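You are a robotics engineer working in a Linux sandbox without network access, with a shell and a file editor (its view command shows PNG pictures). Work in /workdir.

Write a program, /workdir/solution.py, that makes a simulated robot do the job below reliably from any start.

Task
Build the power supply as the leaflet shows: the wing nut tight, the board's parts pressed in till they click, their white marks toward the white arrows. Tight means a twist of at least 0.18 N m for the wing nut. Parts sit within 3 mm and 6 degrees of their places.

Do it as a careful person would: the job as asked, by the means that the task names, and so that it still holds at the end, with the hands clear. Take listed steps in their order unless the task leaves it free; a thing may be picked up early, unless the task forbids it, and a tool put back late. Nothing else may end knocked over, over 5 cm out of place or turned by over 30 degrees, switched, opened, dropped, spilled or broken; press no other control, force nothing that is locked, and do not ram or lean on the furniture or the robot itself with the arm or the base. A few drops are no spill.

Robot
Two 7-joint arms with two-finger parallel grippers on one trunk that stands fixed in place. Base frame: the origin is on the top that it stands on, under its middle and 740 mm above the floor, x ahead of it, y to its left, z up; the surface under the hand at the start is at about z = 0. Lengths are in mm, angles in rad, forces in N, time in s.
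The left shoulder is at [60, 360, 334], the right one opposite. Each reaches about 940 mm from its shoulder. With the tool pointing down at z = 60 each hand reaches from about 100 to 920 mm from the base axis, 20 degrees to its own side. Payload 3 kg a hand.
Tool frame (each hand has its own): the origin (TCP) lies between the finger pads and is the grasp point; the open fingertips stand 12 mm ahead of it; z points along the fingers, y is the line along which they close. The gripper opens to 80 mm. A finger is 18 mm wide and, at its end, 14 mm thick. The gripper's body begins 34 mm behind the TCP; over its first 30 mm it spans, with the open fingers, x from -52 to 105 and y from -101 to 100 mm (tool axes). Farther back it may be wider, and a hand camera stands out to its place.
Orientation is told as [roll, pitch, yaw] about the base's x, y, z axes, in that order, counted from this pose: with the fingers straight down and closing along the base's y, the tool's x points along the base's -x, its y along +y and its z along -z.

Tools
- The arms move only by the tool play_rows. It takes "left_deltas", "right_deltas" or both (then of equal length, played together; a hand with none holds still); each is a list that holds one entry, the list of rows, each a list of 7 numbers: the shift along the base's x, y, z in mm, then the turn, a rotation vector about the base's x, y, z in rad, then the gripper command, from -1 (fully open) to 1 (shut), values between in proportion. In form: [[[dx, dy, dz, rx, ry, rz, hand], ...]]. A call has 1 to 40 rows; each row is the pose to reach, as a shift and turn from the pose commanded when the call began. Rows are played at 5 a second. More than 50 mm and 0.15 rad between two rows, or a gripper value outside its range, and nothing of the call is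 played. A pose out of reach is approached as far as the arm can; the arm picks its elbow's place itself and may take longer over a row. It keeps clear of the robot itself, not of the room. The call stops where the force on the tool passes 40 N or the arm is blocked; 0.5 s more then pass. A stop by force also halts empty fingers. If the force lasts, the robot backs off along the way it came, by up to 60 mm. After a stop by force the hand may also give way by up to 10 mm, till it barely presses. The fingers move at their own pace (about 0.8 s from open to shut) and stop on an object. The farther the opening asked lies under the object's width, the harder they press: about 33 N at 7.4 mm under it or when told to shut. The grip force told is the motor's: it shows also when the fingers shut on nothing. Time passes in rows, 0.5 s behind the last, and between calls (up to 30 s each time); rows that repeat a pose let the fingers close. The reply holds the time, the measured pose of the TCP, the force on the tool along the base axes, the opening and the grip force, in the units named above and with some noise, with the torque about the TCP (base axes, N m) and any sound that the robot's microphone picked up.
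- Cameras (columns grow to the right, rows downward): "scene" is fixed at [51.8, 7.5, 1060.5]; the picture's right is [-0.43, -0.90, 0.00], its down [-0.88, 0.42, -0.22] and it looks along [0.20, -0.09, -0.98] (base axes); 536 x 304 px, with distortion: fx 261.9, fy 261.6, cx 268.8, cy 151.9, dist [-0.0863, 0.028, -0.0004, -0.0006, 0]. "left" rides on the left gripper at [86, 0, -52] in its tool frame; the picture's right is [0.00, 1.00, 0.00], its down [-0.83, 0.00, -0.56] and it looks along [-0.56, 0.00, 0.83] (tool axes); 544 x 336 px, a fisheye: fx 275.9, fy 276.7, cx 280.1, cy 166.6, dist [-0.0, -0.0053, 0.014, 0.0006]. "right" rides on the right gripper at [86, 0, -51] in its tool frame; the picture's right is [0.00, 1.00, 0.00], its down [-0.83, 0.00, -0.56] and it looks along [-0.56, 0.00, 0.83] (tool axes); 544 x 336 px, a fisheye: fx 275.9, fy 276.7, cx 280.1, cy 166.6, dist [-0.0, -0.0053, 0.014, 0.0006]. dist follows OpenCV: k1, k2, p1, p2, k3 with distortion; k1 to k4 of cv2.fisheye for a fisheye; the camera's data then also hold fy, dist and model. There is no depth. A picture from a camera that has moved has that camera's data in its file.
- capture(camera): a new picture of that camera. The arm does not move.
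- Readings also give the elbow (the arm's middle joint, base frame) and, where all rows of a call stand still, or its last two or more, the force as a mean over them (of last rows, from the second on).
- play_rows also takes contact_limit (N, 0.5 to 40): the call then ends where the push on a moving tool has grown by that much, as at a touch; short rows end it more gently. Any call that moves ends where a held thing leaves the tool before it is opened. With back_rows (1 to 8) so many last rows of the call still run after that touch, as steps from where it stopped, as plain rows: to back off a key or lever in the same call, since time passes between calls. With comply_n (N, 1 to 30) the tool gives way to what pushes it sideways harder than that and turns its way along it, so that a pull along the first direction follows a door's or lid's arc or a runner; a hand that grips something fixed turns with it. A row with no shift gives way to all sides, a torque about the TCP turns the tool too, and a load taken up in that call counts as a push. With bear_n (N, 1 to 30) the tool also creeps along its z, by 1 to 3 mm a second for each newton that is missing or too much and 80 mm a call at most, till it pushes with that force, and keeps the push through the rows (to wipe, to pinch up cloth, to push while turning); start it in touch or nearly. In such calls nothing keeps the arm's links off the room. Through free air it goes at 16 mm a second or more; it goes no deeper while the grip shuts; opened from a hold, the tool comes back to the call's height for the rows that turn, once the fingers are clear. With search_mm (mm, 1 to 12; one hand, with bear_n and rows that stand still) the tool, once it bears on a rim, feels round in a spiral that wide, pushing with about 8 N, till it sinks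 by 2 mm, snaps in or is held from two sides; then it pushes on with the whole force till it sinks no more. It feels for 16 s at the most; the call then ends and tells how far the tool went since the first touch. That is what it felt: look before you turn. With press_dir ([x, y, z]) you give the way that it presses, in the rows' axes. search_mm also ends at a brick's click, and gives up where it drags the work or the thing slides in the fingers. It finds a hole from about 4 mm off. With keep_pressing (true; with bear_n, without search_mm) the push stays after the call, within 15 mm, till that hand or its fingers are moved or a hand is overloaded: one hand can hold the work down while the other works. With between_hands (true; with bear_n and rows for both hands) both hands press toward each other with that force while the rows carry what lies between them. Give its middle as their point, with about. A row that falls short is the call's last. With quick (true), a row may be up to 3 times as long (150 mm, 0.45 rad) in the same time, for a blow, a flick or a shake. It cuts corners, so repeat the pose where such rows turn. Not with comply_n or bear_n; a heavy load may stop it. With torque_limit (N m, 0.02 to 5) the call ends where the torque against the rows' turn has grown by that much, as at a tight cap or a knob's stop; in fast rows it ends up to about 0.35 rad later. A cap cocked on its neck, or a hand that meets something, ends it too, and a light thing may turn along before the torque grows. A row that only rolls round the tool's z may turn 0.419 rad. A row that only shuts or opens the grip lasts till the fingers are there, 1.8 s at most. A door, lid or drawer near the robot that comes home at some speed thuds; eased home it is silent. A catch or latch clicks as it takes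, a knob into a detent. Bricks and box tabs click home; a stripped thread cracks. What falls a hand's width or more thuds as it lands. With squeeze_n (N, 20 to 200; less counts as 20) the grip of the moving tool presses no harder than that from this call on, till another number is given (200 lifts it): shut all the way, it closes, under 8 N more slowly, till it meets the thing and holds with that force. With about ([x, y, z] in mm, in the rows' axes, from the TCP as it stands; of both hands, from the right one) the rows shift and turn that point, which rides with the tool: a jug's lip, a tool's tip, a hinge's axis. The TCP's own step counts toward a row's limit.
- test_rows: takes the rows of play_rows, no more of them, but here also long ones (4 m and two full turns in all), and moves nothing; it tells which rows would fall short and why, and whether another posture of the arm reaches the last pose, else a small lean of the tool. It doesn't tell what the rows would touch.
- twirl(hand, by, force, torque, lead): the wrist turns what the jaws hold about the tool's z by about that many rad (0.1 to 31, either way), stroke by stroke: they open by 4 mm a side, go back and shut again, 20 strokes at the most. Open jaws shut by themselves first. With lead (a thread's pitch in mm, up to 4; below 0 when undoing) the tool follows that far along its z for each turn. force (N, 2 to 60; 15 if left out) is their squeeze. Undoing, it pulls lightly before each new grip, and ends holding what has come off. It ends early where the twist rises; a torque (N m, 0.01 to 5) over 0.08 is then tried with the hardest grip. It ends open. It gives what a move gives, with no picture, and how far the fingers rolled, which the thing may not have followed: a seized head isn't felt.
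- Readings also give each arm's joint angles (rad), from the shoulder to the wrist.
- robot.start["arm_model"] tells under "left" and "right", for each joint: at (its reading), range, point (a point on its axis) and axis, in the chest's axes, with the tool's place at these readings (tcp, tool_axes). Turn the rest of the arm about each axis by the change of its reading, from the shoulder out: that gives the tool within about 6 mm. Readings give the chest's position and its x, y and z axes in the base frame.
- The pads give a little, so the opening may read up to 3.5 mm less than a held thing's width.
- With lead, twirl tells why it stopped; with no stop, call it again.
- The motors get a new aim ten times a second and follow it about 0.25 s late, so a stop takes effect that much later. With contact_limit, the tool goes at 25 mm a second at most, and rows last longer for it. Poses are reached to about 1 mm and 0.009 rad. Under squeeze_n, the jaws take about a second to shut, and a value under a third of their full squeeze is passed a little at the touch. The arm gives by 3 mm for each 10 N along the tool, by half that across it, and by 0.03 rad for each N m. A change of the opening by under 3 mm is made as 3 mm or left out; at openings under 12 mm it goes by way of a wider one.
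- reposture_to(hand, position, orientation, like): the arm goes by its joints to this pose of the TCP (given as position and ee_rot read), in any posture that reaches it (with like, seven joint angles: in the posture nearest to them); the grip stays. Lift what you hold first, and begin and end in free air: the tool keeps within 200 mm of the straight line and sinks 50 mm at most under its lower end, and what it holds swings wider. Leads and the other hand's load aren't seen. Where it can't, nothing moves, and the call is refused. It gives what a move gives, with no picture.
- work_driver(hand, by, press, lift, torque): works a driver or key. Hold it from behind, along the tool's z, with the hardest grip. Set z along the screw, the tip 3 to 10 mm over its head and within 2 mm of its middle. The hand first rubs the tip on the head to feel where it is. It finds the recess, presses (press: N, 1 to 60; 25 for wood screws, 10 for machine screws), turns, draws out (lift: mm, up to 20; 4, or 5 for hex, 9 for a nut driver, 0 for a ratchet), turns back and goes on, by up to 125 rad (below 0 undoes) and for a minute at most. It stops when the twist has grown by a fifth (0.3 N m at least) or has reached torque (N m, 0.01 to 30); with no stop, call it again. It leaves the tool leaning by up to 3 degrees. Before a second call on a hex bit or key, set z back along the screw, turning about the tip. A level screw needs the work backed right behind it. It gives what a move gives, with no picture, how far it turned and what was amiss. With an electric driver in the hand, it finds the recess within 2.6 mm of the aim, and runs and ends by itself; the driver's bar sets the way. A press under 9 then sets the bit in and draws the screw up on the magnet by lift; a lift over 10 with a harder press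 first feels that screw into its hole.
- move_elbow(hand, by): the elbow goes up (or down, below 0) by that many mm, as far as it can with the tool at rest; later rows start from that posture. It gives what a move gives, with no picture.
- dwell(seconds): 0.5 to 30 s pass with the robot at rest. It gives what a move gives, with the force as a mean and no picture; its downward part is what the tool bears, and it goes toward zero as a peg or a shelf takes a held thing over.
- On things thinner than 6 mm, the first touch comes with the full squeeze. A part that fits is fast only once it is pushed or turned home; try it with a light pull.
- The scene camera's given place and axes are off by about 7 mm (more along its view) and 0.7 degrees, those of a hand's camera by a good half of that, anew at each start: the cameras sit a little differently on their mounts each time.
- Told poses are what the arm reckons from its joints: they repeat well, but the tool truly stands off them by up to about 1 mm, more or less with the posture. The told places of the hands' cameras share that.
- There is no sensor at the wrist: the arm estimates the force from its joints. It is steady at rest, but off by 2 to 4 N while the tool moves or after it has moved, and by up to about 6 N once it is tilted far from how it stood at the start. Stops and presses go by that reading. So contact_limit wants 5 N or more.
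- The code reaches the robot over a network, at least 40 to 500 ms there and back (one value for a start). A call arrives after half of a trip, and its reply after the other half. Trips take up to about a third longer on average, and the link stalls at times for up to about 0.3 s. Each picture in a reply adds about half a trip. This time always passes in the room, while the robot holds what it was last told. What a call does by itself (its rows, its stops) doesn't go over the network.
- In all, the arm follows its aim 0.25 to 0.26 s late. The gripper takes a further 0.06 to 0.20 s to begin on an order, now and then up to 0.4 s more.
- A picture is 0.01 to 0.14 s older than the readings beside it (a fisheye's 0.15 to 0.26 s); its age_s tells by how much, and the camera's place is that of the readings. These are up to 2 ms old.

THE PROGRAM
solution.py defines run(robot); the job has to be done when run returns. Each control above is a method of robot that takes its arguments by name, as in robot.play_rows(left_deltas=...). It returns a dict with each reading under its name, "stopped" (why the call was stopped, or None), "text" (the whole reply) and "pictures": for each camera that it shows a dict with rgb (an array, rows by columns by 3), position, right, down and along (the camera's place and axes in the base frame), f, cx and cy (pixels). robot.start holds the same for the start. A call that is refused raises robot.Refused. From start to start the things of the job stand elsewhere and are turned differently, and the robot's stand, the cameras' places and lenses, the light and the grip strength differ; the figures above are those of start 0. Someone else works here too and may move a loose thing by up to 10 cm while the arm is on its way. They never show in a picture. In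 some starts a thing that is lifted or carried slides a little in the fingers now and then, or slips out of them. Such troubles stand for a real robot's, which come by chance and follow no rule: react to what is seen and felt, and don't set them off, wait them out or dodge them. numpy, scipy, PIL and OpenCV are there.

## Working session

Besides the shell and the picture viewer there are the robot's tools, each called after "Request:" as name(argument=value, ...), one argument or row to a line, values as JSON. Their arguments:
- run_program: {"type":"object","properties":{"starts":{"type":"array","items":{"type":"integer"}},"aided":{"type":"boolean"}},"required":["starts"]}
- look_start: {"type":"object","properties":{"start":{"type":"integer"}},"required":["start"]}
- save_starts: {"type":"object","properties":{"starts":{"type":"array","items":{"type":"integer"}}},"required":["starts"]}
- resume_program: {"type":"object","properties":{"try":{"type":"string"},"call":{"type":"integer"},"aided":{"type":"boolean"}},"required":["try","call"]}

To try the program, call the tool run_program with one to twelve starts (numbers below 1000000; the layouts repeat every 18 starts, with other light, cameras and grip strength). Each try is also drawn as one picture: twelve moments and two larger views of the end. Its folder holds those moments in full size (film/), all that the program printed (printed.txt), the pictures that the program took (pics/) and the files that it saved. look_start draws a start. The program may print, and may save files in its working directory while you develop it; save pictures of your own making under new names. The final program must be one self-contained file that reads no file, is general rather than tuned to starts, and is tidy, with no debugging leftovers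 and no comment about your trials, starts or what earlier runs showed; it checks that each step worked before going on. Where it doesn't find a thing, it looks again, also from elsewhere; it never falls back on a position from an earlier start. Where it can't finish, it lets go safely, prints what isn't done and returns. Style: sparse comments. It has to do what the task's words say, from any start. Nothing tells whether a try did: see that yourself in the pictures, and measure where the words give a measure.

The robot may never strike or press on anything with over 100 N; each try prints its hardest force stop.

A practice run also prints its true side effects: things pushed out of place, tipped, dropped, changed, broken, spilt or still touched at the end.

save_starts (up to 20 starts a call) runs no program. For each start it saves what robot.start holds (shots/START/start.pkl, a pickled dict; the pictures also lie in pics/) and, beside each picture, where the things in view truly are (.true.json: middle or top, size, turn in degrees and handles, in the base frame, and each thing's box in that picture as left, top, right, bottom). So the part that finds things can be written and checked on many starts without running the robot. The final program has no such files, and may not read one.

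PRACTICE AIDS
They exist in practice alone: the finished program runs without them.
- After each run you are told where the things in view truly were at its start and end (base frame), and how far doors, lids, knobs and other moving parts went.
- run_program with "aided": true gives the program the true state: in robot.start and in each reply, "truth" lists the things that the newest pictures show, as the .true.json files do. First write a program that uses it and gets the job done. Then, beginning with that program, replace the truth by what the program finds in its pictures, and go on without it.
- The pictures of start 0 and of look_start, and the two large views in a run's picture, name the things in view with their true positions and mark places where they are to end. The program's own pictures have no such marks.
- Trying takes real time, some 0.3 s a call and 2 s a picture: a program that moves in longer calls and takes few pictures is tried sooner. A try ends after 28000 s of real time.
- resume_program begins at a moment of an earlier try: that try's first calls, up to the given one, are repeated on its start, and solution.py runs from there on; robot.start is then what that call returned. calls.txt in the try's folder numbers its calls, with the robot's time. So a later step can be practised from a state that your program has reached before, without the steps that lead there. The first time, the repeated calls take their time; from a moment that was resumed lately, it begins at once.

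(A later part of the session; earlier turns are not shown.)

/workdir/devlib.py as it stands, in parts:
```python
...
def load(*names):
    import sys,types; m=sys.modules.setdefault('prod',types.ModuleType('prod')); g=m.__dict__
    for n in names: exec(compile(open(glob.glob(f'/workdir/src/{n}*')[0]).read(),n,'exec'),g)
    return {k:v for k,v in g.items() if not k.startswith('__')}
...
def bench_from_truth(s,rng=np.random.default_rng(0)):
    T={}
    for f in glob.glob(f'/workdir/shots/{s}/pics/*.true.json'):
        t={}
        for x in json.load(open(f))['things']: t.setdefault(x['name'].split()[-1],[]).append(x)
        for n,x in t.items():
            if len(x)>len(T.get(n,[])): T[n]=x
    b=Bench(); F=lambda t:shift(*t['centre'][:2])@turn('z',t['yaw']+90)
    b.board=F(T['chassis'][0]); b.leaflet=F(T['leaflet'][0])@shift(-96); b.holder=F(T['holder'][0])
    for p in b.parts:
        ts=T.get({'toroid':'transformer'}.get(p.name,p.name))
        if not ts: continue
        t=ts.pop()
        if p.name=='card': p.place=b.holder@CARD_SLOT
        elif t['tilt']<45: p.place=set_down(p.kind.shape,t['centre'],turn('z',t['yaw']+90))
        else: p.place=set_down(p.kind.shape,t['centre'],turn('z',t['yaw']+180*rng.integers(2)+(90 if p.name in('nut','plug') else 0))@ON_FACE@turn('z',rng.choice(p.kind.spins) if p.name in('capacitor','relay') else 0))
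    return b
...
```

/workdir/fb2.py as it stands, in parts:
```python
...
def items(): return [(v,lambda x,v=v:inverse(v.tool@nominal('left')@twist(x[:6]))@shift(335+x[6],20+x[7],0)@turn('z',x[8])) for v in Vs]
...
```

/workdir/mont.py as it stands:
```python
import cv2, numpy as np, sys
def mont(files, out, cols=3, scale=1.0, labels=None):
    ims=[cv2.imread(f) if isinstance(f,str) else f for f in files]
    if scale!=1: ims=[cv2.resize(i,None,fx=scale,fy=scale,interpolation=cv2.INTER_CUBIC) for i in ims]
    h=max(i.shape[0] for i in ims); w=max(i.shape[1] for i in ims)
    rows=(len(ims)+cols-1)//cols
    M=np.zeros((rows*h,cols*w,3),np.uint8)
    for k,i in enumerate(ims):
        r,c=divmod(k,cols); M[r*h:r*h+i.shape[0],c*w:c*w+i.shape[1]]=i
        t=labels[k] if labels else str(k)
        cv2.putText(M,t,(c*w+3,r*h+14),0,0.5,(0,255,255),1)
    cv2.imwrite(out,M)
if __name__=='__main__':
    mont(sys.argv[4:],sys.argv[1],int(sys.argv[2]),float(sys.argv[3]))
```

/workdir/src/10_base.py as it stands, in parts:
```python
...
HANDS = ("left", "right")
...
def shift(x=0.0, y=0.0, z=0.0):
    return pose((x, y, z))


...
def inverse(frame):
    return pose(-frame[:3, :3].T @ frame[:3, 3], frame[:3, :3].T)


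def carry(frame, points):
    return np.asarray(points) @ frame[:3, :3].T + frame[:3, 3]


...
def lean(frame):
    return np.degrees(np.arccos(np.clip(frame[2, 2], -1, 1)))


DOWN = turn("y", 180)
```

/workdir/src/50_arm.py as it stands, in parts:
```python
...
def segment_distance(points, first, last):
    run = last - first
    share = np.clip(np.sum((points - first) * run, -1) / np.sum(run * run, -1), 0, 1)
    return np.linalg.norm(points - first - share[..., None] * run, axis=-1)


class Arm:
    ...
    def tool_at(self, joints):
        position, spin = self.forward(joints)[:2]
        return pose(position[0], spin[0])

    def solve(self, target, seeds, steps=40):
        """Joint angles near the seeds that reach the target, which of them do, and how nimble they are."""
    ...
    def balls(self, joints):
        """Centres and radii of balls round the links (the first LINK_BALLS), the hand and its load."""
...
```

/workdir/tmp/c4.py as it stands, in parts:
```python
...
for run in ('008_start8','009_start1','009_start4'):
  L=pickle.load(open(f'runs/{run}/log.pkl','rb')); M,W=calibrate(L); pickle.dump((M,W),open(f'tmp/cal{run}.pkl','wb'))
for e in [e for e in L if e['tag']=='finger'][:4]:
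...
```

```bash
cd /workdir && cut -c1-220 runs/014_start5/dbg.txt | grep -v "^  . [0-9]" | grep -v refused | grep -v "close_in\|locate\|calib" | head -200; grep refused runs/014_start5/dbg.txt | cut -c1-70 | sort | uniq -c | sort -rn | head; cat runs/014_start13/dbg.txt | cut -c1-200 | head -40
```

```text
  . board 54308.63
  . leaflet 43447.48
  . holder 10211.63
  . card 0.45
  . surveyed 40.25 86.7 []
  . == seat 40 86.7
  . inspect seat 0.27 2.42 [216.23 219.76   8.7 ] 174.27 [ 9.23 -9.24  0.7 ]
  . TROUBLE seat it is not where it was
  . inspect seat 0.94 2.6 [206.22 229.51   7.94] 0.19 [-0.78  0.51 -0.06]
  . choice 2.0 0.85 0.92 0
  . plan right (0, 90, 0) [-0.  -0.  10.5] 2.0 33.4 None
  . grip 19.4 20.4 [-0.25  0.07 -0.19  0.03 -0.04 -0.48] 44.0
  . load 19.4 0.89 0.39  [-0.34  0.14  0.14] 0.12 [-0.71 -0.33 17.14] 42.49 [-0.86  1.05  0.25]
  . TROUBLE seat the hand does not get to its socket
  . astray None 46.7 0.25 [ 1.15  0.76  0.15  1.62 -0.15  0.78  1.36]
  . inspect seat 0.86 2.76 [259.57 300.35   8.49] 0.53 [-0.43  0.35  0.49]
  . choice 2.0 0.22 0.62 0
  . plan right (0, 30, 0) [-0.  -0.  10.5] 2.0 33.4 None
  . grip 19.7 20.4 [-0.37  0.02 -0.71  0.03  0.15 -0.19] 44.3
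  . load 19.7 0.89 0.36  [-0.4   0.13  0.24] 0.34 [17.75  0.17  7.12] 43.96 [-0.19  1.07  0.77]
  . TROUBLE seat the hand does not get to its socket
  . astray None 49.53 0.22 [ 1.1   0.76  0.21  1.63 -0.22  0.78  1.41]
  . == toroid 95 241.9
  . inspect toroid 0.76 2.32 [634.48 254.89  13.4 ] 0.65 [ 0.48 -0.11 -0.6 ]
  . choice 0.06 1.08 0.71 0
  . plan left (0, 0, 0) [-0.  0.  5.] 0.06 71 None
  . grip 57.4 58 [ 0.01  0.08 -0.01  0.14 -0.58  1.2 ] 43.5
  . load 57.4 0.72 0.73  [ 0.19  0.16 -0.65] 0.88 [ 0.2   0.16 -0.66] 0.88 [0.5  0.15 1.26]
  . load 57.4 0.8 0.82  [-0.3  -0.02  0.  ] 1.17 [-0.33 -0.02  0.01] 1.19 [0.56 0.35 0.25]
  . board 0.88 [ 0.48  0.58 -0.93  0.04 -0.03 -0.02]
  . load 57.4 0.78 0.79  [ 0.21 -0.05  0.12] 0.65 [ 0.24 -0.05  0.12] 0.69 [0.57 0.2  0.34]
  . board 0.84 [ 0.57 -0.31  0.1   0.05 -0.1  -0.03]
  . touch [ 0.23  0.39 -1.89] [-0.9 -0.3 -1.4] 57.4 -0.05 | []
  . open [ 0.23  0.39 -1.99] [-0.8 -0.3  1.7] 64.4 -0.04 | []
  . fitted [ 0.5  -0.08  2.52]
  . == disc 124 306.4
  . inspect disc 0.8 2.93 [421.48 231.61   5.93] 0.19 [ 0.48  0.61 -2.07]
  . choice 3.15 1.34 1.55 0
  . choice 3.15 1.28 1.53 0
  . choice 3.15 1.37 1.55 0
  . plan left (0, 0, 0) [-0.  0. 12.] 3.15 63 None
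  . grip 48.7 50 [-0.21  0.41  0.07  0.12  0.12 -0.21] 44.3
  . load 48.7 0.92 0.44  [-0.25  0.11 -0.04] 0.53 [-3.63 -0.17 15.45] 29.64 [ 1.31 -0.93 -0.24]
  . load 48.7 0.91 0.4  [-0.14 -0.04  0.12] 0.34 [  6.4    0.58 -16.76] 60.22 [ 1.74 -0.3  -0.84]
  . board 0.9 [-0.98 -0.97  0.23 -0.13  0.07 -0.04]
  . load 48.7 0.92 0.48  [0.02 0.03 0.03] 0.22 [  7.48   0.19 -16.  ] 46.24 [ 1.09 -0.96 -0.18]
  . board 0.8 [ 0.27  0.01  0.47  0.04 -0.07 -0.05]
  . touch [ 0.57  0.14 -1.91] [ 1.1 -1.   1.8] 48.7 0.06 | []
  . open [ 0.57  0.14 -1.81] [ 0.5 -1.3  2.2] 56.8 0.06 | []
  . fitted [ 0.93 -0.99  2.54]
  . == nut 149 358.0
  . inspect nut 0.78 1.54 [348.51 172.23   5.6 ] 89.93 [ 0.51  0.23 -1.4 ]
  . choice 6.89 2.64 0.42 2.15
  . choice 6.89 2.64 0.42 1.51
  . plan left (1, 0, -110) [-9.87  0.    2.91] 3.33 47.2 ((0, 270, 0), 6.600000000000001, 3.3974484051425846)
  . grip 32.8 34.2 [-0.05  0.01 -0.74 -0.13  0.22 -0.06] 44.1
  . load 32.8 0.45 0.74 SLID [ 0.28 -0.14 -0.11] 1.34 [ 4.91  0.21 -3.08] 0.42 [-3.53 -6.43  1.69]
  . load 32.8 0.63 0.37  [-0.2  -0.15  0.01] 0.75 [16.55 -0.27 -9.49] 63.15 [-0.85  5.73 -0.79]
  . TROUBLE nut it has slid in the jaws
  . inspect nut 0.72 1.51 [425.82 297.92   6.68] 92.93 [-0.18 -1.08 -0.32]
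  . grip 12.2 13 [ 0.03 -0.45 -0.51  0.53 -0.06  0.87] 44.4
  . load 12.2 0.61 0.67  [ 0.08 -0.23  0.84] 1.31 [-8.41 -0.49  5.35] 1.61 [ 0.46 -0.7  -0.22]
  . inspect nut 0.68 1.42 [421.35 299.09   7.4 ] 90.69 [ 1.35 -0.91  0.4 ]
  . reposture off None (0.3310330722845358, 0.22831706113001726) [-0.21 -0.    0.2  -0.    0.   -0.01 -0.01]
  . grip 8.7 13 [ 1.32 -1.26  1.67  0.2   0.04  1.31] 43.7
  . TROUBLE nut the jaws did not close on it as they should
  . inspect nut 0.39 -0.06 [411.46 302.    16.11] 86.25 [ 30.46 -53.     9.11]
  . TROUBLE nut it is not where it was
  . == capacitor 218 529.5
  . inspect capacitor 0.75 1.44 [ 545.04 -386.12   13.02] 89.57 [0.04 1.88 0.02]
  . choice 0.0 0.34 0.32 1.4
  . plan right (0, 89, -90) [ -0.04  -2.5  -15.  ] 0.0 37 ((0, -91, 0), 13.0, 0.0)
  . grip 23.5 24 [-0.24  0.08 -0.15  0.43 -0.18  1.18] 44.0
  . load 23.5 0.67 0.57  [ 0.04 -0.15 -0.37] 1.15 [-4.45 -0.41 19.49] 40.03 [0.15 1.42 1.  ]
  . load 23.5 0.76 0.62  [ 0.07  0.05 -0.59] 1.16 [ 1.63 -0.17 -4.43] 80.58 [0.22 0.33 1.63]
  . grip 24.1 24 [ 0.35 -0.1  -0.31  0.08 -0.1  -0.78] 44.3
  . forces [ 3.4 -0.5 -2. ] [-0.8  1.   4.1]
  . load 24.1 0.8 0.83  [ 0.23  0.23 -0.33] 0.52 [ 0.76  0.28 -0.77] 1.02 [ 1.14 -0.45  0.97]
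  . load 24.1 0.72 0.76  [ 0.35  0.04 -0.28] 1.02 [ 1.27  0.02 -0.67] 1.43 [ 0.85 -0.45  0.32]
  . board 0.83 [-0.1   0.67  0.16 -0.05  0.08  0.1 ]
  . load 24.1 0.68 0.68  [ 0.32  0.07 -0.09] 1.04 [ 0.64  0.07 -0.29] 1.49 [0.89 0.06 0.49]
  . board 0.82 [ 0.3  -0.11 -0.1   0.07 -0.02  0.04]
  . touch [0.2  0.5  9.35] [-2.5 -0.1  3. ] 24.1 -0.07 | ["stopped in row 5 (left hand): the force on the tool changed by as much as was asked; the commanded pose now lies on the row's line, as far along as the tool got"
  . search [0.03 1.09 1.23] [-1.4 -1.9  0.7] 24.1 -0.07 | ['the left tool went since the first touch: [0.0, 1.0, -1.0]', 'heard: snap', 'stopped in row 4 (left hand): it sank and bears again, or is held from two sides; t
  . press [-0.02  0.55  1.23] [-11.    4.4  28.5] 24.1 -0.02 | []
  . open [-0.12  0.63  1.12] [-1.1  0.6  0.6] 31.0 0.03 | []
  . astray None 11.46 0.2 [ 0.58  0.27  0.18  2.38 -0.08  0.48 -0.77]
  . fitted [ 0.99 -0.6  -0.63]
  . == capacitor 268 630.3
  . inspect capacitor 0.6 1.33 [ 235.69 -333.95   12.14] 89.76 [ 0.69  0.05 -0.86]
  . choice 0.61 2.15 0.19 0.95
  . plan left (0, 194, -70) [  3.19   0.8  -17.8 ] 0.26 37 ((0, 14, 0), 17.5, 0.2691988795121656)
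  . grip 18.6 24 [-2.03  0.06 18.72 -0.21 -0.9   0.53] 44.0
  . TROUBLE capacitor the jaws did not close on it as they should
  . inspect capacitor 0.48 0.95 [ 232.16 -336.68   12.33] 92.61 [-2.84 -2.68  0.33]
  . choice 0.0 0.97 0.31 1.47
  . plan left (0, 227, -90) [  1.7    1.83 -15.  ] 0.0 37 ((0, 47, 0), 13.0, 0.0)
  . grip 23.5 24 [ 0.53  0.07 -0.39  0.17 -0.65  0.37] 44.2
  . load 23.5 0.63 0.43  [ 0.13 -0.02 -0.34] 1.15 [ -2.25  -0.18 -15.19] 31.06 [-2.47 -2.57  1.34]
  . load 23.5 0.67 0.43  [ 0.06 -0.04 -0.17] 0.76 [  9.47   0.42 -19.78] 56.43 [ 2.54 -2.67  3.35]
  . grip 23.8 24 [-0.2  -0.42  0.01 -0.1   0.09 -0.1 ] 43.5
  . forces [-0.4  0.1  2.6] [ 0.8 -1.   1. ]
  . load 23.8 0.65 0.55  [-0.04 -0.58 -0.16] 1.06 [-2.61 -0.25  1.44] 44.7 [ 2.   -4.31  3.63]
  . reposture off None (0.3070554791167709, 0.23063930202341862) [-0.56 -0.    0.57  0.   -0.02 -0.01  0.01]
  . load 23.8 0.68 0.57  [ 0.15 -0.09  0.07] 0.38 [-2.45  0.1   1.28] 8.36 [-1.13 -0.16  6.47]
  . board 0.92 [-1.61  1.1   0.28 -0.06  0.13  0.28]
  . load 23.8 0.69 0.69  [ 0.11  0.02 -0.03] 0.25 [ 0.09  0.01 -0.  ] 0.33 [-0.61 -0.45  5.9 ]
  . board 0.86 [-0.07  0.45  0.12 -0.    0.11 -0.02]
  . touch [-0.24  0.02 10.48] [ 1.6  0.9 -0.9] 23.8 -0.19 | ["stopped in row 4 (right hand): the force on the tool changed by as much as was asked; the commanded pose now lies on the row's line, as far along as the tool 
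  . search [-1.1  -0.73  6.39] [ 1.3  0.1 -1.8] 23.8 -0.07 | ['the right tool went since the first touch: [-1.1, -0.3, -4.2]', 'stopped in row 4 (right hand): it sank and bears again, or is held from two sides; the comma
  . press [ 0.02 -0.26  5.99] [-3.5 -7.3 29.8] 23.8 0.03 | []
  . open [ 0.04 -0.28  6.  ] [ 2.2  0.  -0.9] 30.7 -0.09 | []
  . astray None 12.2 0.37 [ 1.19  0.22 -0.45  2.46  0.16  0.51 -0.23]
  . fitted [-0.38  1.1  -0.38]
  . == card 352 790.0
  . inspect card 0.74 1.25 [ 358.8  -316.74   35.57] 1.75 [ 1.8  -0.74  0.57]
  . choice 0.06 0.58 0.36 0
  . plan left (0, 270, 0) [ 0.   0.  19.5] 0.06 14.7 None
  . grip 0.9 1.7 [ 1.81  0.31 -0.18 -0.03 -0.06 -0.07] 43.3
  . load 0.9 0.77 0.68  [-0.08 -0.1  -1.41] 1.28 [  9.4    0.21 -11.1 ] 3.44 [3.01 1.59 1.97]
  . load 0.9 0.62 0.74 SLID [-0.03 -0.13 -0.21] 0.47 [-9.77 -0.05  3.69] 27.13 [ 2.43 -7.81 -0.88]
  . board 0.84 [ 1.48 -0.68 -0.2   0.14 -0.13 -0.3 ]
  . load 0.9 0.73 0.75  [0.04 0.24 0.08] 0.8 [ 13.75   0.31 -10.85] 56.64 [ 3.22 -6.13 -4.76]
  . board 0.75 [-0.47 -0.38 -0.53 -0.24 -0.05  0.09]
  . touch [ 0.32 -0.89 -1.4 ] [ 1.  -1.2  3.3] 0.9 -0.04 | []
  . press [ 0.53 -0.95 -1.41] [ -0.5 -10.1  28.6] 0.9 -0.03 | []
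  . open [ 0.23 -0.75 -1.41] [ 0.7 -0.3  1.5] 9.6 -0.04 | []
  . astray None 16.17 0.44 [ 0.81  0.62  0.19  1.72 -0.37  1.26 -0.38]
  . fitted [ 1.54 -5.06 -2.93]
  . == sink 376 843.1
  . inspect sink 0.81 2.22 [ 467.27 -228.33   10.73] 89.61 [ 0.27 -0.33 -0.27]
  . choice 0.13 1.54 0.61 1.16
  . plan right (1, 0, -100) [ -5.42   0.   -11.96] 0.12 43 ((0, 90, 0), 3.0, 0.0)
  . grip 29.6 30 [-0.15  0.09 -0.24  0.14 -0.17 -0.12] 44.3
  . load 29.3 0.96 0.56  [-0.03  0.17 -0.01] 0.07 [11.98  0.31 -9.07] 78.96 [ 0.01 -0.2   0.51]
  . load 29.3 0.96 0.96  [0.17 0.04 0.03] 0.06 [ 0.28  0.05 -0.03] 0.1 [-0.26  0.17  0.67]
  . grip 20.3 21 [-0.05  0.05  0.13 -0.11 -0.38 -0.17] 43.7
  . forces [ 2.2 -1.1 -2. ] [-1.4  1.2  4.8]
  . load 20.3 0.77 0.66  [ 0.01  0.07 -0.15] 0.65 [-5.22 -0.27  6.91] 63.47 [ 0.39 -0.92  0.78]
  . load 20.3 0.68 0.59  [-0.12  0.05  0.1 ] 0.25 [ 1.96  0.04 -0.88] 73.14 [ 0.93 -0.75  0.71]
  . board 0.79 [ 0.44 -0.27  0.13  0.08  0.07 -0.13]
  . load 20.3 0.68 0.5  [0.07 0.07 0.2 ] 0.43 [ 0.89 -0.25  7.66] 47.51 [0.87 0.04 0.71]
  . board 0.8 [ 0.06  0.6   0.22  0.01 -0.01  0.06]
  . touch [-0.13  0.25  1.4 ] [-1.7 -1.1  3.1] 20.3 0.0 | ["stopped in row 14 (left hand): the force on the tool changed by as much as was asked; the commanded pose now lies on the row's line, as far along as the tool go
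  . press [-0.14  0.45  0.4 ] [-9.5 10.3 30.7] 20.3 0.04 | ['heard: snap']
  . open [0.16 0.45 0.3 ] [-0.4 -2.6  1.5] 28.4 0.05 | []
  . astray None 12.8 0.06 [ 1.07  0.58 -0.11  1.91  0.09  0.66 -0.67]
  . fitted [1.05 0.15 0.22]
  . == fuse 435 949.1
  . inspect fuse 0.75 2.22 [ 293.61 -507.41    5.22] 0.0 [-0.39  0.59  0.22]
  . TROUBLE fuse no hand gets at it
  . inspect fuse 0.79 2.12 [ 293.32 -507.58    5.22] 0.01 [-0.68  0.42  0.22]
  . TROUBLE fuse no hand gets at it
  . inspect fuse 0.72 2.33 [ 293.58 -507.72    5.27] 0.0 [-0.42  0.28  0.27]
  . TROUBLE fuse no hand gets at it
  . == relay 453 980.2
  . inspect relay 0.84 1.48 [ 535.55 -450.39   14.05] 90.12 [-0.45  0.61  0.05]
  . choice 0.06 0.85 0.15 1.86
  . plan right (0, 90, -100) [-0.   -1.48 -2.06] 0.02 40.5 ((0, 0, 0), 16.2, 0.03285156249999989)
  . grip 27.3 27.5 [-0.44 -0.29  0.04 -0.21 -0.01  0.01] 44.1
  . load 27.3 0.81 0.38  [-0.55  0.16  0.05] 0.57 [-17.25  -0.08  -5.12] 33.29 [-1.03  1.31  0.67]
  . load 27.3 0.78 0.45  [-0.15  0.07 -0.03] 1.21 [ 9.4  -0.12 -1.95] 8.36 [-0.82  1.41  1.07]
  . grip 27.3 27.5 [-0.43  0.21 -0.08  0.23  0.1  -0.26] 43.6
  . forces [ 1.  -2.4 -1. ] [-1.3  0.   4.8]
  . load 27.3 0.79 0.79  [-0.42 -0.12  0.12] 1.41 [-0.63 -0.15  0.25] 1.33 [ 1.05 -1.01 -0.17]
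  . load 27.3 0.68 0.68  [0.09 0.1  0.03] 0.34 [0.1  0.09 0.02] 0.34 [ 1.56 -0.09 -0.37]
  . board 0.8 [-0.32 -0.04 -0.16  0.08  0.15 -0.01]
  . load 27.3 0.71 0.71  [ 0.08 -0.13 -0.31] 0.94 [ 0.15 -0.15 -0.37] 1.09 [1.15 0.01 0.24]
  . board 0.76 [0.18 0.06 0.16 0.08 0.06 0.06]
  . touch [-0.19  0.17  6.57] [0.6 0.5 1.7] 27.3 -0.1 | ["stopped in row 6 (left hand): the force on the tool changed by as much as was asked; the commanded pose now lies on the row's line, as far along as the tool got"]
  . press [ 0.23 -0.04  0.27] [-7.4  9.8 30.2] 27.3 -0.07 | ['heard: snap']
  . open [0.23 0.06 0.37] [-1.5  0.1  1.8] 34.2 -0.08 | []
  . astray None 10.42 0.32 [ 0.58  0.28  0.35  2.38 -0.2   0.52  1.09]
  . fitted [ 0.87  0.03 -0.24]
  . == knob 499 1072.5
  . reposture off None (0.8742107248913475, 0.308732667367087) [-0.2   0.21  0.27  0.44 -0.18 -0.02 -0.18]
  . reposture off None (0.4687664957065882, 0.30358171877798384) [ 3.1  -2.48 -3.12  0.02  0.16 -0.05 -0.12]
  . reposture off None (0.3757806836043588, 0.2266963670950404) [-0.02  0.05 -0.21 -0.01  0.22 -0.04 -0.01]
  . inspect knob 0.91 2.25 [ 293.82 -378.      9.32] 0.17 [ 0.82 -0.   -0.68]
  . choice 0.03 1.0 0.22 0
  . plan left (0, 120, 0) [ 0.  -0.   6.9] 0.03 36.5 None
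  . TROUBLE knob the hand does not get above it
  . reposture off None (0.14299079434571957, 0.1772654696420219) [ 0.05 -0.07  0.25 -0.   -0.31  0.04  0.04]
  . reposture off None (1.0034675718151305, 0.27196099231721965) [ 0.   -0.07  0.26  0.02 -0.27  0.04  0.04]
  . reposture off None (1.7705056058442061, 0.2519144700983459) [ 0.14 -0.06  0.11  0.01 -0.3   0.    0.06]
  . reposture off None (1.3763964855730184, 0.25624884879390786) [-0.21  0.04  0.12 -0.03  0.11  0.01 -0.03]
  . reposture off None (0.6532106610015999, 0.2217986607942024) [-0.37  0.    0.35  0.01  0.03 -0.01 -0.01]
  . reposture off None (0.783809553336361, 0.3276072375666312) [-0.51 -0.    0.51  0.   -0.01  0.    0.  ]
  . inspect knob 0.91 2.27 [ 293.57 -377.89    8.59] 0.23 [ 0.57  0.11 -1.41]
  . choice 0.03 1.8 1.0 0
  . choice 0.0 1.68 1.08 0
  . choice 0.03 2.38 1.11 0
  . plan left (0, 90, 0) [-0.  -0.   3.9] 0.0 36.5 None
  . reposture off None (1.4262224140221484, 0.2720548440036225) [-0.23 -0.    0.25  0.01 -0.03 -0.    0.01]
  . TROUBLE knob the hand does not get above it
  . reposture off None (0.8405048325783628, 0.2598860688547832) [-0.19  0.12  0.17  0.31 -0.05 -0.13  0.06]
  . reposture off None (0.7124293481093171, 0.22679399365603042) [-0.17  0.    0.24 -0.02 -0.07  0.02  0.  ]
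  . reposture off None (0.9409917762381516, 0.2018500898734243) [ 2.5  -1.83  1.26  0.04  2.5  -0.05 -0.39]
  . inspect knob 0.9 2.29 [ 293.58 -377.93    8.63] 0.19 [ 0.58  0.07 -1.37]
  . choice 0.03 1.0 0.23 0
     22   . refused it found no way there; nothing moved [-2.46 -1.24 -2.21  1
     16   . refused it found no way there; nothing moved [ 0.74  1.2   0.83  1
     12   . refused it found no way there; nothing moved [0.98 0.93 0.31 1.27 
     12   . refused it found no way there; nothing moved [-2.44 -1.33 -2.17  1
     12   . refused it found no way there; nothing moved [ 0.74  1.09  0.75  1
     12   . refused it found no way there; nothing moved [ 0.67  1.22  0.94  1
     11   . refused it found no way there; nothing moved [-2.49 -1.27 -2.07  1
     11   . refused it found no way there; nothing moved [-2.46 -1.46 -1.89  1
     11   . refused it found no way there; nothing moved [-2.42 -0.9  -2.48  1
     11   . refused it found no way there; nothing moved [-2.41 -1.26 -2.27  1
  . board 53812.37
  . leaflet 40603.86
  . calib 0.96
  . calib 0.92
```

```bash
cd /workdir && cat > tmp/slides.py <<'E'
import sys; sys.path.insert(0,'/workdir')
from devlib import *
for run in sys.argv[1:]:
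    L=pickle.load(open(f'runs/{run}/log.pkl','rb')); prev={}
    for i,e in enumerate(L):
        hi=HANDS.index(e['hand']); ld=e['load'][hi]
        if not ld: prev.pop(hi,None); continue
        name={'toroid':'transformer'}.get(ld[0],ld[0])
        c=[(carry(inverse(e['told']),np.array(t['centre'],float)),t) for t in e['truth'] or [] if t['name'].split()[-1]==name]
        if not c: continue
        p,t=min(c,key=lambda x:np.linalg.norm(x[0]))
        first=prev.setdefault(hi,(ld[0],p-0,ld[1][:3,3]))
        if first[0]!=ld[0]: first=prev[hi]=(ld[0],p,ld[1][:3,3])
        d=p-first[2]
        if np.linalg.norm(d-(first[1]-first[2]))>2 or np.linalg.norm(first[1]-first[2])>3.3: print(run,i,e['tag'],e['hand'],'true-held0',d.round(1),'down in tool',(-e['told'][2,:3]).round(2),t.get('tilt'),t.get('yaw'))
E
python tmp/slides.py 013_start6 014_start5 014_start12; python - <<'E'
import json,glob,numpy as np
for s in range(18):
    T={}
    for f in glob.glob(f'/workdir/shots/{s}/pics/*.true.json'):
        for x in json.load(open(f))['things']: T[(x['name'],tuple(x['centre'][:2]))]=x
    out=[]
    for (n,c),x in T.items():
        r=min(np.hypot(c[0]-60,c[1]-360),np.hypot(c[0]-60,c[1]+360))
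        if r<300 and n.split()[-1] not in('holder','leaflet','chassis'): out.append(f"{n.split()[-1]}{c}r{r:.0f}")
    print(s,len(T),' '.join(out))
E
```

```text
013_start6 44 pick capacitor right true-held0 [-7.3 -0.  13.5] down in tool [-0.33  0.    0.94] 90 -45.0
013_start6 45 handover capacitor right true-held0 [-7.3 -0.6 13.3] down in tool [-0.67  0.58  0.47] 62 -62.0
014_start5 107 pick capacitor left true-held0 [ 3.6 -0.4  1.1] down in tool [-0.04  0.01  1.  ] 90 130.0
014_start5 108 handover capacitor left true-held0 [ 5.  -0.2  0.6] down in tool [0.58 0.57 0.58] 127 73.0
014_start5 112 handover capacitor right true-held0 [-0.3 -1.1  5.8] down in tool [ 0.58 -0.57  0.58] 127 73.0
014_start5 113 fit capacitor right true-held0 [-0.8 -1.4  6.4] down in tool [-0.01 -0.01  1.  ] 179 57.0
014_start5 114 fit capacitor right true-held0 [-0.5 -0.8  5.8] down in tool [-0.   -0.01  1.  ] 179 57.0
014_start5 115 fit capacitor right true-held0 [-0.9 -0.6  6. ] down in tool [-0.01 -0.01  1.  ] 179 57.0
014_start5 116 fit capacitor right true-held0 [-1.4 -1.2  5.9] down in tool [-0.03  0.01  1.  ] 179 58.0
014_start5 117 fit capacitor right true-held0 [-0.2 -0.8  5.5] down in tool [-0.02  0.01  1.  ] 178 58.0
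014_start5 124 pick card left true-held0 [-1.7 -3.2  0.5] down in tool [ 0.01 -0.02  1.  ] 1 -90.0
014_start5 125 fit card left true-held0 [-1.9 -2.4  1.4] down in tool [0.   0.02 1.  ] 1 -89.0
014_start5 126 fit card left true-held0 [-2.2 -3.1  0.9] down in tool [-0.45  0.01  0.89] 28 -89.0
014_start5 127 fit card left true-held0 [-2.5 -2.7  1.3] down in tool [-0.46  0.01  0.89] 28 -90.0
014_start5 128 fit card left true-held0 [-2.5 -2.9  1.3] down in tool [-0.46  0.01  0.89] 28 -90.0
014_start5 155 handover relay right true-held0 [ 0.5 -1.  -0.8] down in tool [ 0.63 -0.57  0.53] 58 -56.0
014_start12 174 fit sink right true-held0 [ 1.4 -0.4  2.7] down in tool [0. 0. 1.] 178 90.0
014_start12 175 fit sink right true-held0 [1.3 0.  1.9] down in tool [0.04 0.   1.  ] 180 90.0
014_start12 176 fit sink right true-held0 [1.5 0.1 2.3] down in tool [ 0.05 -0.    1.  ] 179 90.0
014_start12 177 fit sink right true-held0 [2.  0.5 2.2] down in tool [ 0.05 -0.    1.  ] 180 90.0
0 15 nut(184.0, 117.0)r273 relay(264.0, -340.0)r205
1 15 transformer(196.0, 138.0)r260 fuse(255.0, -150.0)r287 relay(266.0, -375.0)r207
2 15 capacitor(104.0, -224.0)r143 card(261.0, -345.0)r202 sink(132.0, -149.0)r223 fuse(159.0, -464.0)r144
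3 15 seat(196.0, 264.0)r166 nut(308.0, 378.0)r249 capacitor(175.0, -266.0)r149 card(317.0, -275.0)r271
4 15 transformer(259.0, 367.0)r199 plug(259.0, -197.0)r257
5 15 seat(207.0, 229.0)r197 capacitor(235.0, -334.0)r177 fuse(294.0, -508.0)r277 knob(293.0, -378.0)r234 plug(264.0, -240.0)r237
6 15 seat(324.0, 280.0)r276 card(291.0, -369.0)r231 sink(188.0, -112.0)r279 plug(254.0, -530.0)r258
7 15 seat(318.0, 323.0)r261 fuse(292.0, -335.0)r233 plug(291.0, -387.0)r233
8 14 seat(105.0, 240.0)r128 transformer(356.0, 389.0)r297 capacitor(73.0, -196.0)r165 capacitor(173.0, -281.0)r138 card(257.0, -267.0)r218 fuse(306.0, -314.0)r250 relay(269.0, -424.0)r219 plug(174.0, -142.0)r246
9 14 capacitor(200.0, -370.0)r140 sink(209.0, -532.0)r228 knob(182.0, -261.0)r157
10 15 seat(289.0, 243.0)r257 transformer(307.0, 341.0)r248 capacitor(147.0, -120.0)r255 card(247.0, -361.0)r187 relay(242.0, -232.0)r223
11 13 transformer(150.0, 178.0)r203 disc(325.0, 247.0)r288 nut(345.0, 452.0)r299 capacitor(122.0, -153.0)r216 card(257.0, -267.0)r218 relay(187.0, -221.0)r188 knob(322.0, -353.0)r262 plug(310.0, -278.0)r263
12 14 transformer(147.0, 75.0)r298 disc(305.0, 338.0)r246 nut(305.0, 224.0)r280 card(307.0, -267.0)r264 sink(207.0, -125.0)r277 fuse(251.0, -306.0)r198
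13 15 seat(237.0, 163.0)r265 capacitor(344.0, -284.0)r294 card(263.0, -384.0)r204 plug(245.0, -576.0)r284
14 14 seat(62.0, 188.0)r172 nut(264.0, 247.0)r233 capacitor(314.0, -419.0)r261 card(198.0, -308.0)r147 sink(301.0, -192.0)r294 plug(179.0, -171.0)r223
15 15 seat(295.0, 305.0)r241 disc(303.0, 452.0)r260 capacitor(184.0, -280.0)r148 sink(284.0, -277.0)r239 plug(349.0, -438.0)r299
16 15 seat(285.0, 374.0)r225 card(274.0, -266.0)r234 plug(321.0, -218.0)r297
17 15 card(353.0, -365.0)r293 sink(254.0, -250.0)r223 knob(189.0, -481.0)r177
```

View /workdir/runs/014_start12/film.png

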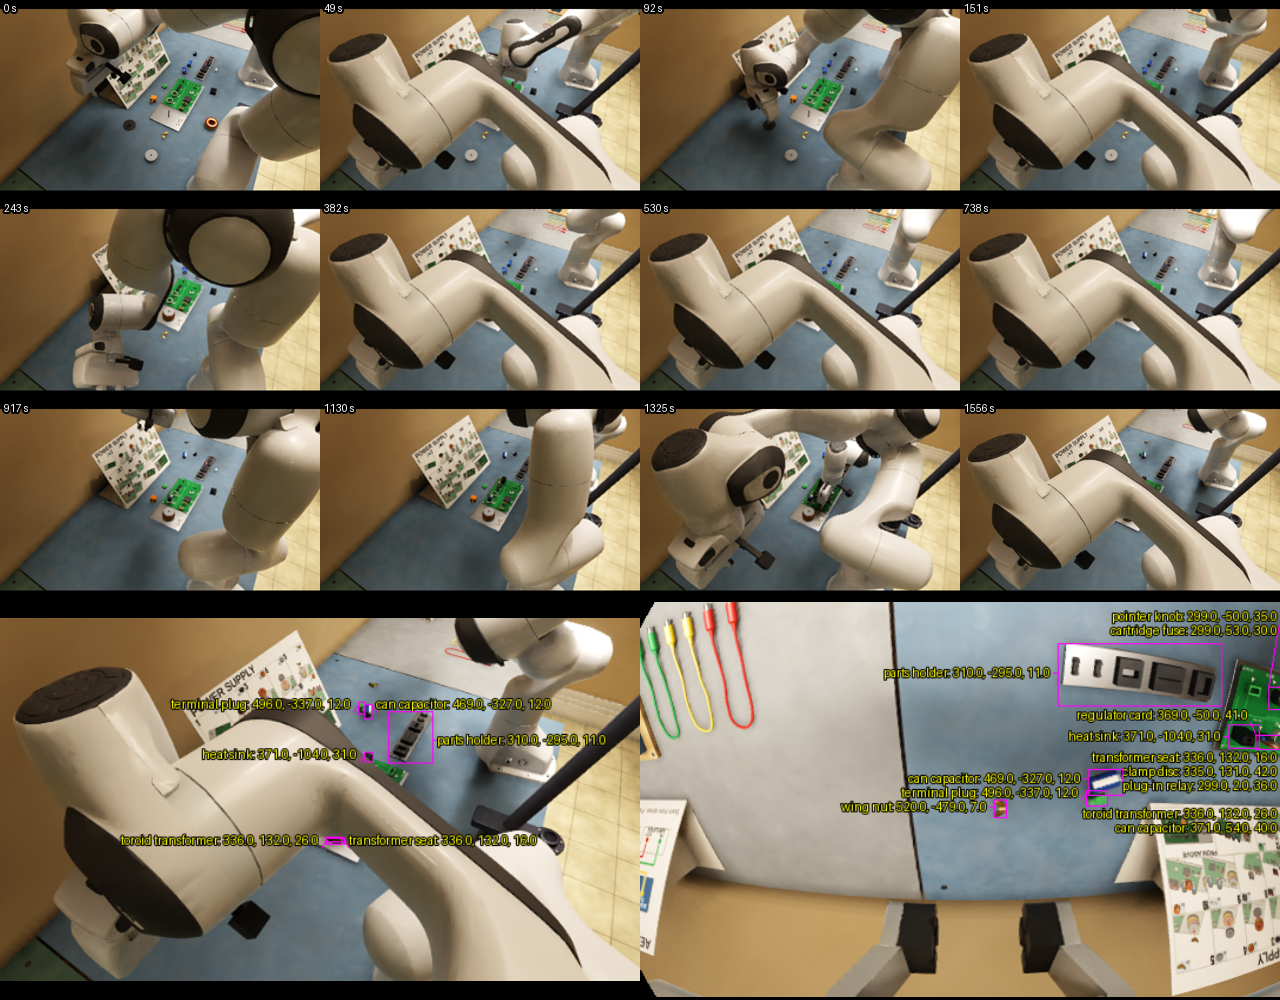

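```bash
cd /workdir && cat > tmp/ref.py <<'E'
import sys,re; sys.path.insert(0,'/workdir')
from devlib import *
S=pickle.load(open('shots/0/start.pkl','rb'))
class R: start=S
class M(Motion):
    def bulk(s): return []
m=M(R); l,r=m.arms
print(l.low,l.high); 
for run in ('014_start12','014_start5'):
    L=pickle.load(open(f'runs/{run}/log.pkl','rb'))
    pk=[e['joints'] for e in L if e['hand']=='right' and e['tag']=='survey']
    seen=set()
    r.joints=r.solve(shift(330,-520,340)@DOWN,[-0.3,-0.5,0,2.4,0,1.2,0])[0][0]
    print('park',r.joints)
    for line in open(f'runs/{run}/dbg.txt'):
        if line.startswith('  . =='): part=line.split()[2]
        if 'refused' in line:
            a,b=[np.array(x.split(),float) for x in re.findall(r'\[(.*?)\]',line)]
            if np.abs(a-b).max()>0.08: continue
            k=tuple(np.round(b*4))
            if k in seen: continue
            seen.add(k)
            T=l.tool_at(b); c,rad,_=l.balls(b); mc,mr,_=r.balls(r.joints)
            D=np.linalg.norm(c[0][:,None]-mc[0],axis=-1)-rad[:,None]-mr; i,j=np.unravel_index(D.argmin(),D.shape)
            col=r.shoulder; tr=segment_distance(c[0],col*(1,1,0),col)-rad
            print(part,b,T[:3,3].round(0),'lean',round(lean(T@DOWN)),'pair',i,j,round(D.min()),'column',tr.argmin(),round(tr.min()),'shoulder',round((np.linalg.norm(c[0]-col,axis=1)-rad).min()))
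E
python tmp/ref.py | head -60; grep -n "hardest" runs/014_start12/calls.txt | head -3; head -c 600 runs/014_start12/calls.txt
```

```text
[-2.86 -1.73 -2.86  0.1  -2.86  0.   -3.65] [2.86 1.73 2.86 2.9  2.86 3.12 2.08]
park [-0.35 -0.78 -0.17  2.73 -0.13  1.18 -0.42]
fuse [ 0.8   0.75  0.49  1.67 -0.59  0.88  1.01] [ 306. -268.  103.] lean 7 pair 15 28 94 column 17 166 shoulder 178
fuse [ 0.82  0.77  0.5   1.66 -0.59  0.86  1.02] [ 287. -280.   98.] lean 5 pair 15 28 95 column 17 146 shoulder 164
fuse [-2.42 -0.9  -2.44  1.61 -0.73  0.88  1.12] [ 245. -305.   86.] lean 2 pair 15 28 99 column 17 110 shoulder 136
fuse [ 0.78  0.85  0.59  1.62 -0.58  0.82 -0.39] [ 258. -303.   87.] lean 2 pair 15 28 94 column 16 126 shoulder 154
park [-0.35 -0.78 -0.17  2.73 -0.13  1.18 -0.42]
knob [ 0.78  1.07  0.71  1.2  -0.82  1.11  0.33] [ 332. -351.  110.] lean 7 pair 15 28 22 column 9 151 shoulder 153
knob [-2.42 -1.17 -2.28  1.15 -0.8   1.22  0.38] [ 305. -346.   98.] lean 4 pair 15 28 24 column 16 145 shoulder 153
knob [-2.44 -1.29 -2.14  1.1  -1.01  1.2  -0.29] [ 299. -370.   85.] lean 2 pair 15 28 30 column 16 135 shoulder 148
knob [-2.45 -1.3  -2.12  1.1  -1.02  1.2  -0.27] [ 299. -371.   87.] lean 3 pair 15 28 29 column 16 134 shoulder 150
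knob [ 0.79  1.07  0.68  1.2  -0.71  1.16 -0.34] [ 323. -335.   97.] lean 4 pair 15 28 29 column 9 152 shoulder 154
knob [ 0.91  1.15  0.54  1.01 -0.54  1.07 -1.62] [ 334. -376.   87.] lean 2 pair 15 28 23 column 9 150 shoulder 154
knob [ 0.75  1.42  1.13  0.96 -1.31  1.31 -1.55] [ 315. -383.   71.] lean 7 pair 15 28 36 column 9 129 shoulder 141
knob [-2.33 -1.18 -2.41  1.05 -0.67  1.15 -1.69] [ 315. -367.   90.] lean 4 pair 15 28 22 column 9 151 shoulder 153
knob [-2.32 -1.29 -2.28  0.92 -0.94  1.2  -2.86] [ 330. -386.   89.] lean 4 pair 15 28 15 column 9 143 shoulder 148
knob [ 0.81  1.24  0.8   0.98 -0.74  1.21 -2.92] [ 314. -370.   86.] lean 4 pair 15 28 21 column 9 150 shoulder 153
knob [ 0.77  1.26  0.87  1.04 -0.91  1.15  1.39] [ 314. -376.   80.] lean 2 pair 15 28 29 column 9 145 shoulder 151
knob [-2.33 -1.2  -2.35  1.05 -1.04  1.13  1.55] [ 341. -381.   99.] lean 13 pair 15 28 22 column 9 139 shoulder 146
knob [-2.42 -1.31 -2.15  1.05 -1.05  1.19 -0.69] [ 313. -377.   82.] lean 3 pair 15 28 29 column 9 146 shoulder 153
knob [ 0.86  1.12  0.6   1.11 -0.42  1.1  -1.2 ] [ 295. -360.   82.] lean 10 pair 15 28 34 column 9 147 shoulder 149
knob [ 0.77  1.32  0.99  0.97 -1.05  1.29 -3.37] [ 313. -374.   87.] lean 2 pair 15 28 19 column 9 137 shoulder 141
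knob [-2.33 -1.27 -2.28  0.93 -0.83  1.3  -2.37] [ 317. -366.   92.] lean 4 pair 15 28 12 column 9 147 shoulder 149
knob [-2.35 -1.28 -2.25  0.94 -0.86  1.31 -2.38] [ 320. -363.   90.] lean 4 pair 15 28 15 column 9 151 shoulder 153
knob [ 0.88  1.18  0.61  1.   -0.56  1.14 -2.37] [ 322. -367.   78.] lean 4 pair 15 28 29 column 9 150 shoulder 155
knob [-2.42 -1.59 -1.64  0.85 -1.5   1.6  -2.22] [ 317. -362.   86.] lean 6 pair 15 28 15 column 9 152 shoulder 154
knob [-2.22 -1.12 -2.6   1.05 -0.54  1.14 -0.65] [ 314. -363.   87.] lean 2 pair 15 28 21 column 9 135 shoulder 138
knob [-2.25 -1.13 -2.58  1.04 -0.56  1.17 -0.65] [ 330. -353.   86.] lean 3 pair 15 28 25 column 9 150 shoulder 154
knob [-2.45 -1.25 -2.19  1.13 -0.84  1.17  0.19] [ 291. -363.   89.] lean 8 pair 15 28 31 column 16 131 shoulder 156
knob [-2.36 -1.27 -2.26  0.96 -0.93  1.26 -1.56] [ 337. -367.   92.] lean 2 pair 15 28 16 column 9 155 shoulder 158
knob [ 0.89  1.08  0.53  1.09 -0.44  1.19 -1.76] [ 319. -342.   94.] lean 7 pair 15 28 24 column 9 153 shoulder 154
knob [ 0.84  1.17  0.71  1.03 -0.73  1.23 -2.8 ] [ 321. -356.   92.] lean 4 pair 15 28 17 column 9 143 shoulder 145
knob [ 0.7   1.53  1.38  0.92 -1.3   1.44 -2.86] [ 291. -379.   90.] lean 7 pair 15 28 15 column 28 135 shoulder 149
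knob [-2.33 -1.33 -2.21  0.86 -0.83  1.35 -2.86] [ 310. -369.   88.] lean 8 pair 15 28 15 column 9 151 shoulder 153
knob [ 0.93  1.13  0.5   1.04 -0.51  1.04 -1.  ] [ 329. -376.   84.] lean 2 pair 15 28 26 column 9 144 shoulder 150
knob [-2.44 -1.46 -1.89  0.98 -1.5   1.3  -3.19] [ 335. -395.   93.] lean 12 pair 15 28 24 column 9 140 shoulder 149
knob [ 0.76  1.22  0.89  1.05 -1.01  1.36 -3.46] [ 335. -340.   96.] lean 10 pair 15 28 19 column 9 146 shoulder 148
knob [ 0.71  1.27  1.    1.09 -1.2   1.18 -2.38] [ 331. -382.  105.] lean 11 pair 15 28 21 column 9 145 shoulder 149
knob [-2.3  -1.32 -2.27  0.87 -0.92  1.26 -2.29] [ 324. -381.   80.] lean 1 pair 15 28 19 column 9 140 shoulder 146
knob [ 0.83  1.19  0.74  1.03 -0.7   1.18 -1.1 ] [ 308. -368.   90.] lean 3 pair 15 28 19 column 9 141 shoulder 143
knob [-2.4  -1.27 -2.23  1.05 -0.77  1.3   0.85] [ 288. -346.   74.] lean 11 pair 15 28 36 column 9 150 shoulder 153
knob [ 0.73  1.23  0.9   1.09 -0.93  1.2   1.03] [ 319. -362.   91.] lean 1 pair 15 28 24 column 9 152 shoulder 155
knob [ 0.75  1.22  0.86  1.09 -0.9   1.19  1.01] [ 317. -360.   85.] lean 1 pair 15 28 28 column 9 149 shoulder 153
knob [-2.39 -1.33 -2.13  0.97 -1.02  1.26 -1.63] [ 312. -379.   90.] lean 1 pair 15 28 16 column 9 145 shoulder 148
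knob [ 0.94  1.1   0.48  1.06 -0.48  1.08 -1.79] [ 325. -368.   90.] lean 0 pair 15 28 21 column 9 141 shoulder 145
knob [ 0.71  1.46  1.25  0.93 -1.22  1.38 -1.58] [ 305. -378.   89.] lean 4 pair 15 28 16 column 9 148 shoulder 151
knob [-2.39 -1.42 -2.01  0.91 -1.06  1.38 -2.79] [ 293. -370.   76.] lean 7 pair 15 28 25 column 28 139 shoulder 146
knob [-2.39 -1.3  -2.17  1.02 -1.03  1.24  1.6 ] [ 311. -374.   85.] lean 2 pair 15 28 23 column 9 139 shoulder 144
knob [-2.49 -1.47 -1.85  1.03 -1.31  1.35 -0.92] [ 303. -376.   88.] lean 3 pair 15 28 23 column 9 150 shoulder 153
knob [-2.36 -1.49 -1.91  0.83 -1.34  1.39 -3.3 ] [ 322. -386.   75.] lean 4 pair 15 28 23 column 9 136 shoulder 144
knob [-2.36 -1.48 -1.94  0.83 -1.32  1.37 -3.29] [ 327. -386.   73.] lean 4 pair 15 28 25 column 9 139 shoulder 148
knob [ 0.84  1.3   0.85  0.89 -0.96  1.31 -3.43] [ 335. -367.   79.] lean 6 pair 15 28 22 column 9 141 shoulder 147
knob [ 0.93  1.14  0.52  0.97 -0.62  1.19 -2.47] [ 352. -360.   97.] lean 6 pair 15 28 12 column 9 150 shoulder 153
knob [ 0.93  1.14  0.52  0.97 -0.63  1.2  -2.48] [ 353. -358.   96.] lean 7 pair 15 28 13 column 9 150 shoulder 153
knob [-2.33 -1.3  -2.26  0.92 -0.71  1.21 -2.07] [ 291. -387.   90.] lean 11 pair 15 28 17 column 9 145 shoulder 147
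knob [1.05 0.91 0.2  1.27 0.21 0.9  1.7 ] [ 305. -368.  125.] lean 19 pair 15 28 46 column 9 156 shoulder 156
knob [-2.47 -1.48 -1.83  0.99 -1.32  1.45 -0.5 ] [ 305. -364.   86.] lean 3 pair 15 28 21 column 9 148 shoulder 151
knob [-2.26 -1.13 -2.55  1.05 -0.63  1.09 -0.57] [ 332. -371.   95.] lean 2 pair 15 28 18 column 9 146 shoulder 150
knob [-2.25 -1.12 -2.56  1.05 -0.62  1.09 -0.58] [ 330. -374.  100.] lean 3 pair 15 28 13 column 9 143 shoulder 145
plug [ 0.74  0.89  0.7   1.54 -0.7   1.34 -3.01] [ 266. -232.   92.] lean 22 pair 15 28 89 column 29 124 shoulder 138
1 1.2 s play_rows
2 2.3 s play_rows
3 4.4 s reposture_to
4 6.5 s reposture_to
5 8.2 s reposture_to
6 8.4 s capture
7 10.2 s reposture_to
8 10.4 s capture
9 12.3 s reposture_to
10 12.4 s capture
11 14.3 s reposture_to
12 14.4 s capture
13 16.6 s reposture_to
14 18.4 s reposture_to
15 20.6 s reposture_to
16 23.3 s reposture_to
17 23.4 s capture
18 26.0 s reposture_to
19 26.2 s capture
20 27.9 s reposture_to
21 28.1 s capture
22 30.7 s reposture_to
23 30.9 s capture
24 36.0 s reposture_to
25 38.5 s reposture_to
26 38.7 s capture
27 41.5 s reposture_to
28 41.7 s capture
29 44.0 s reposture_to
30 4
```

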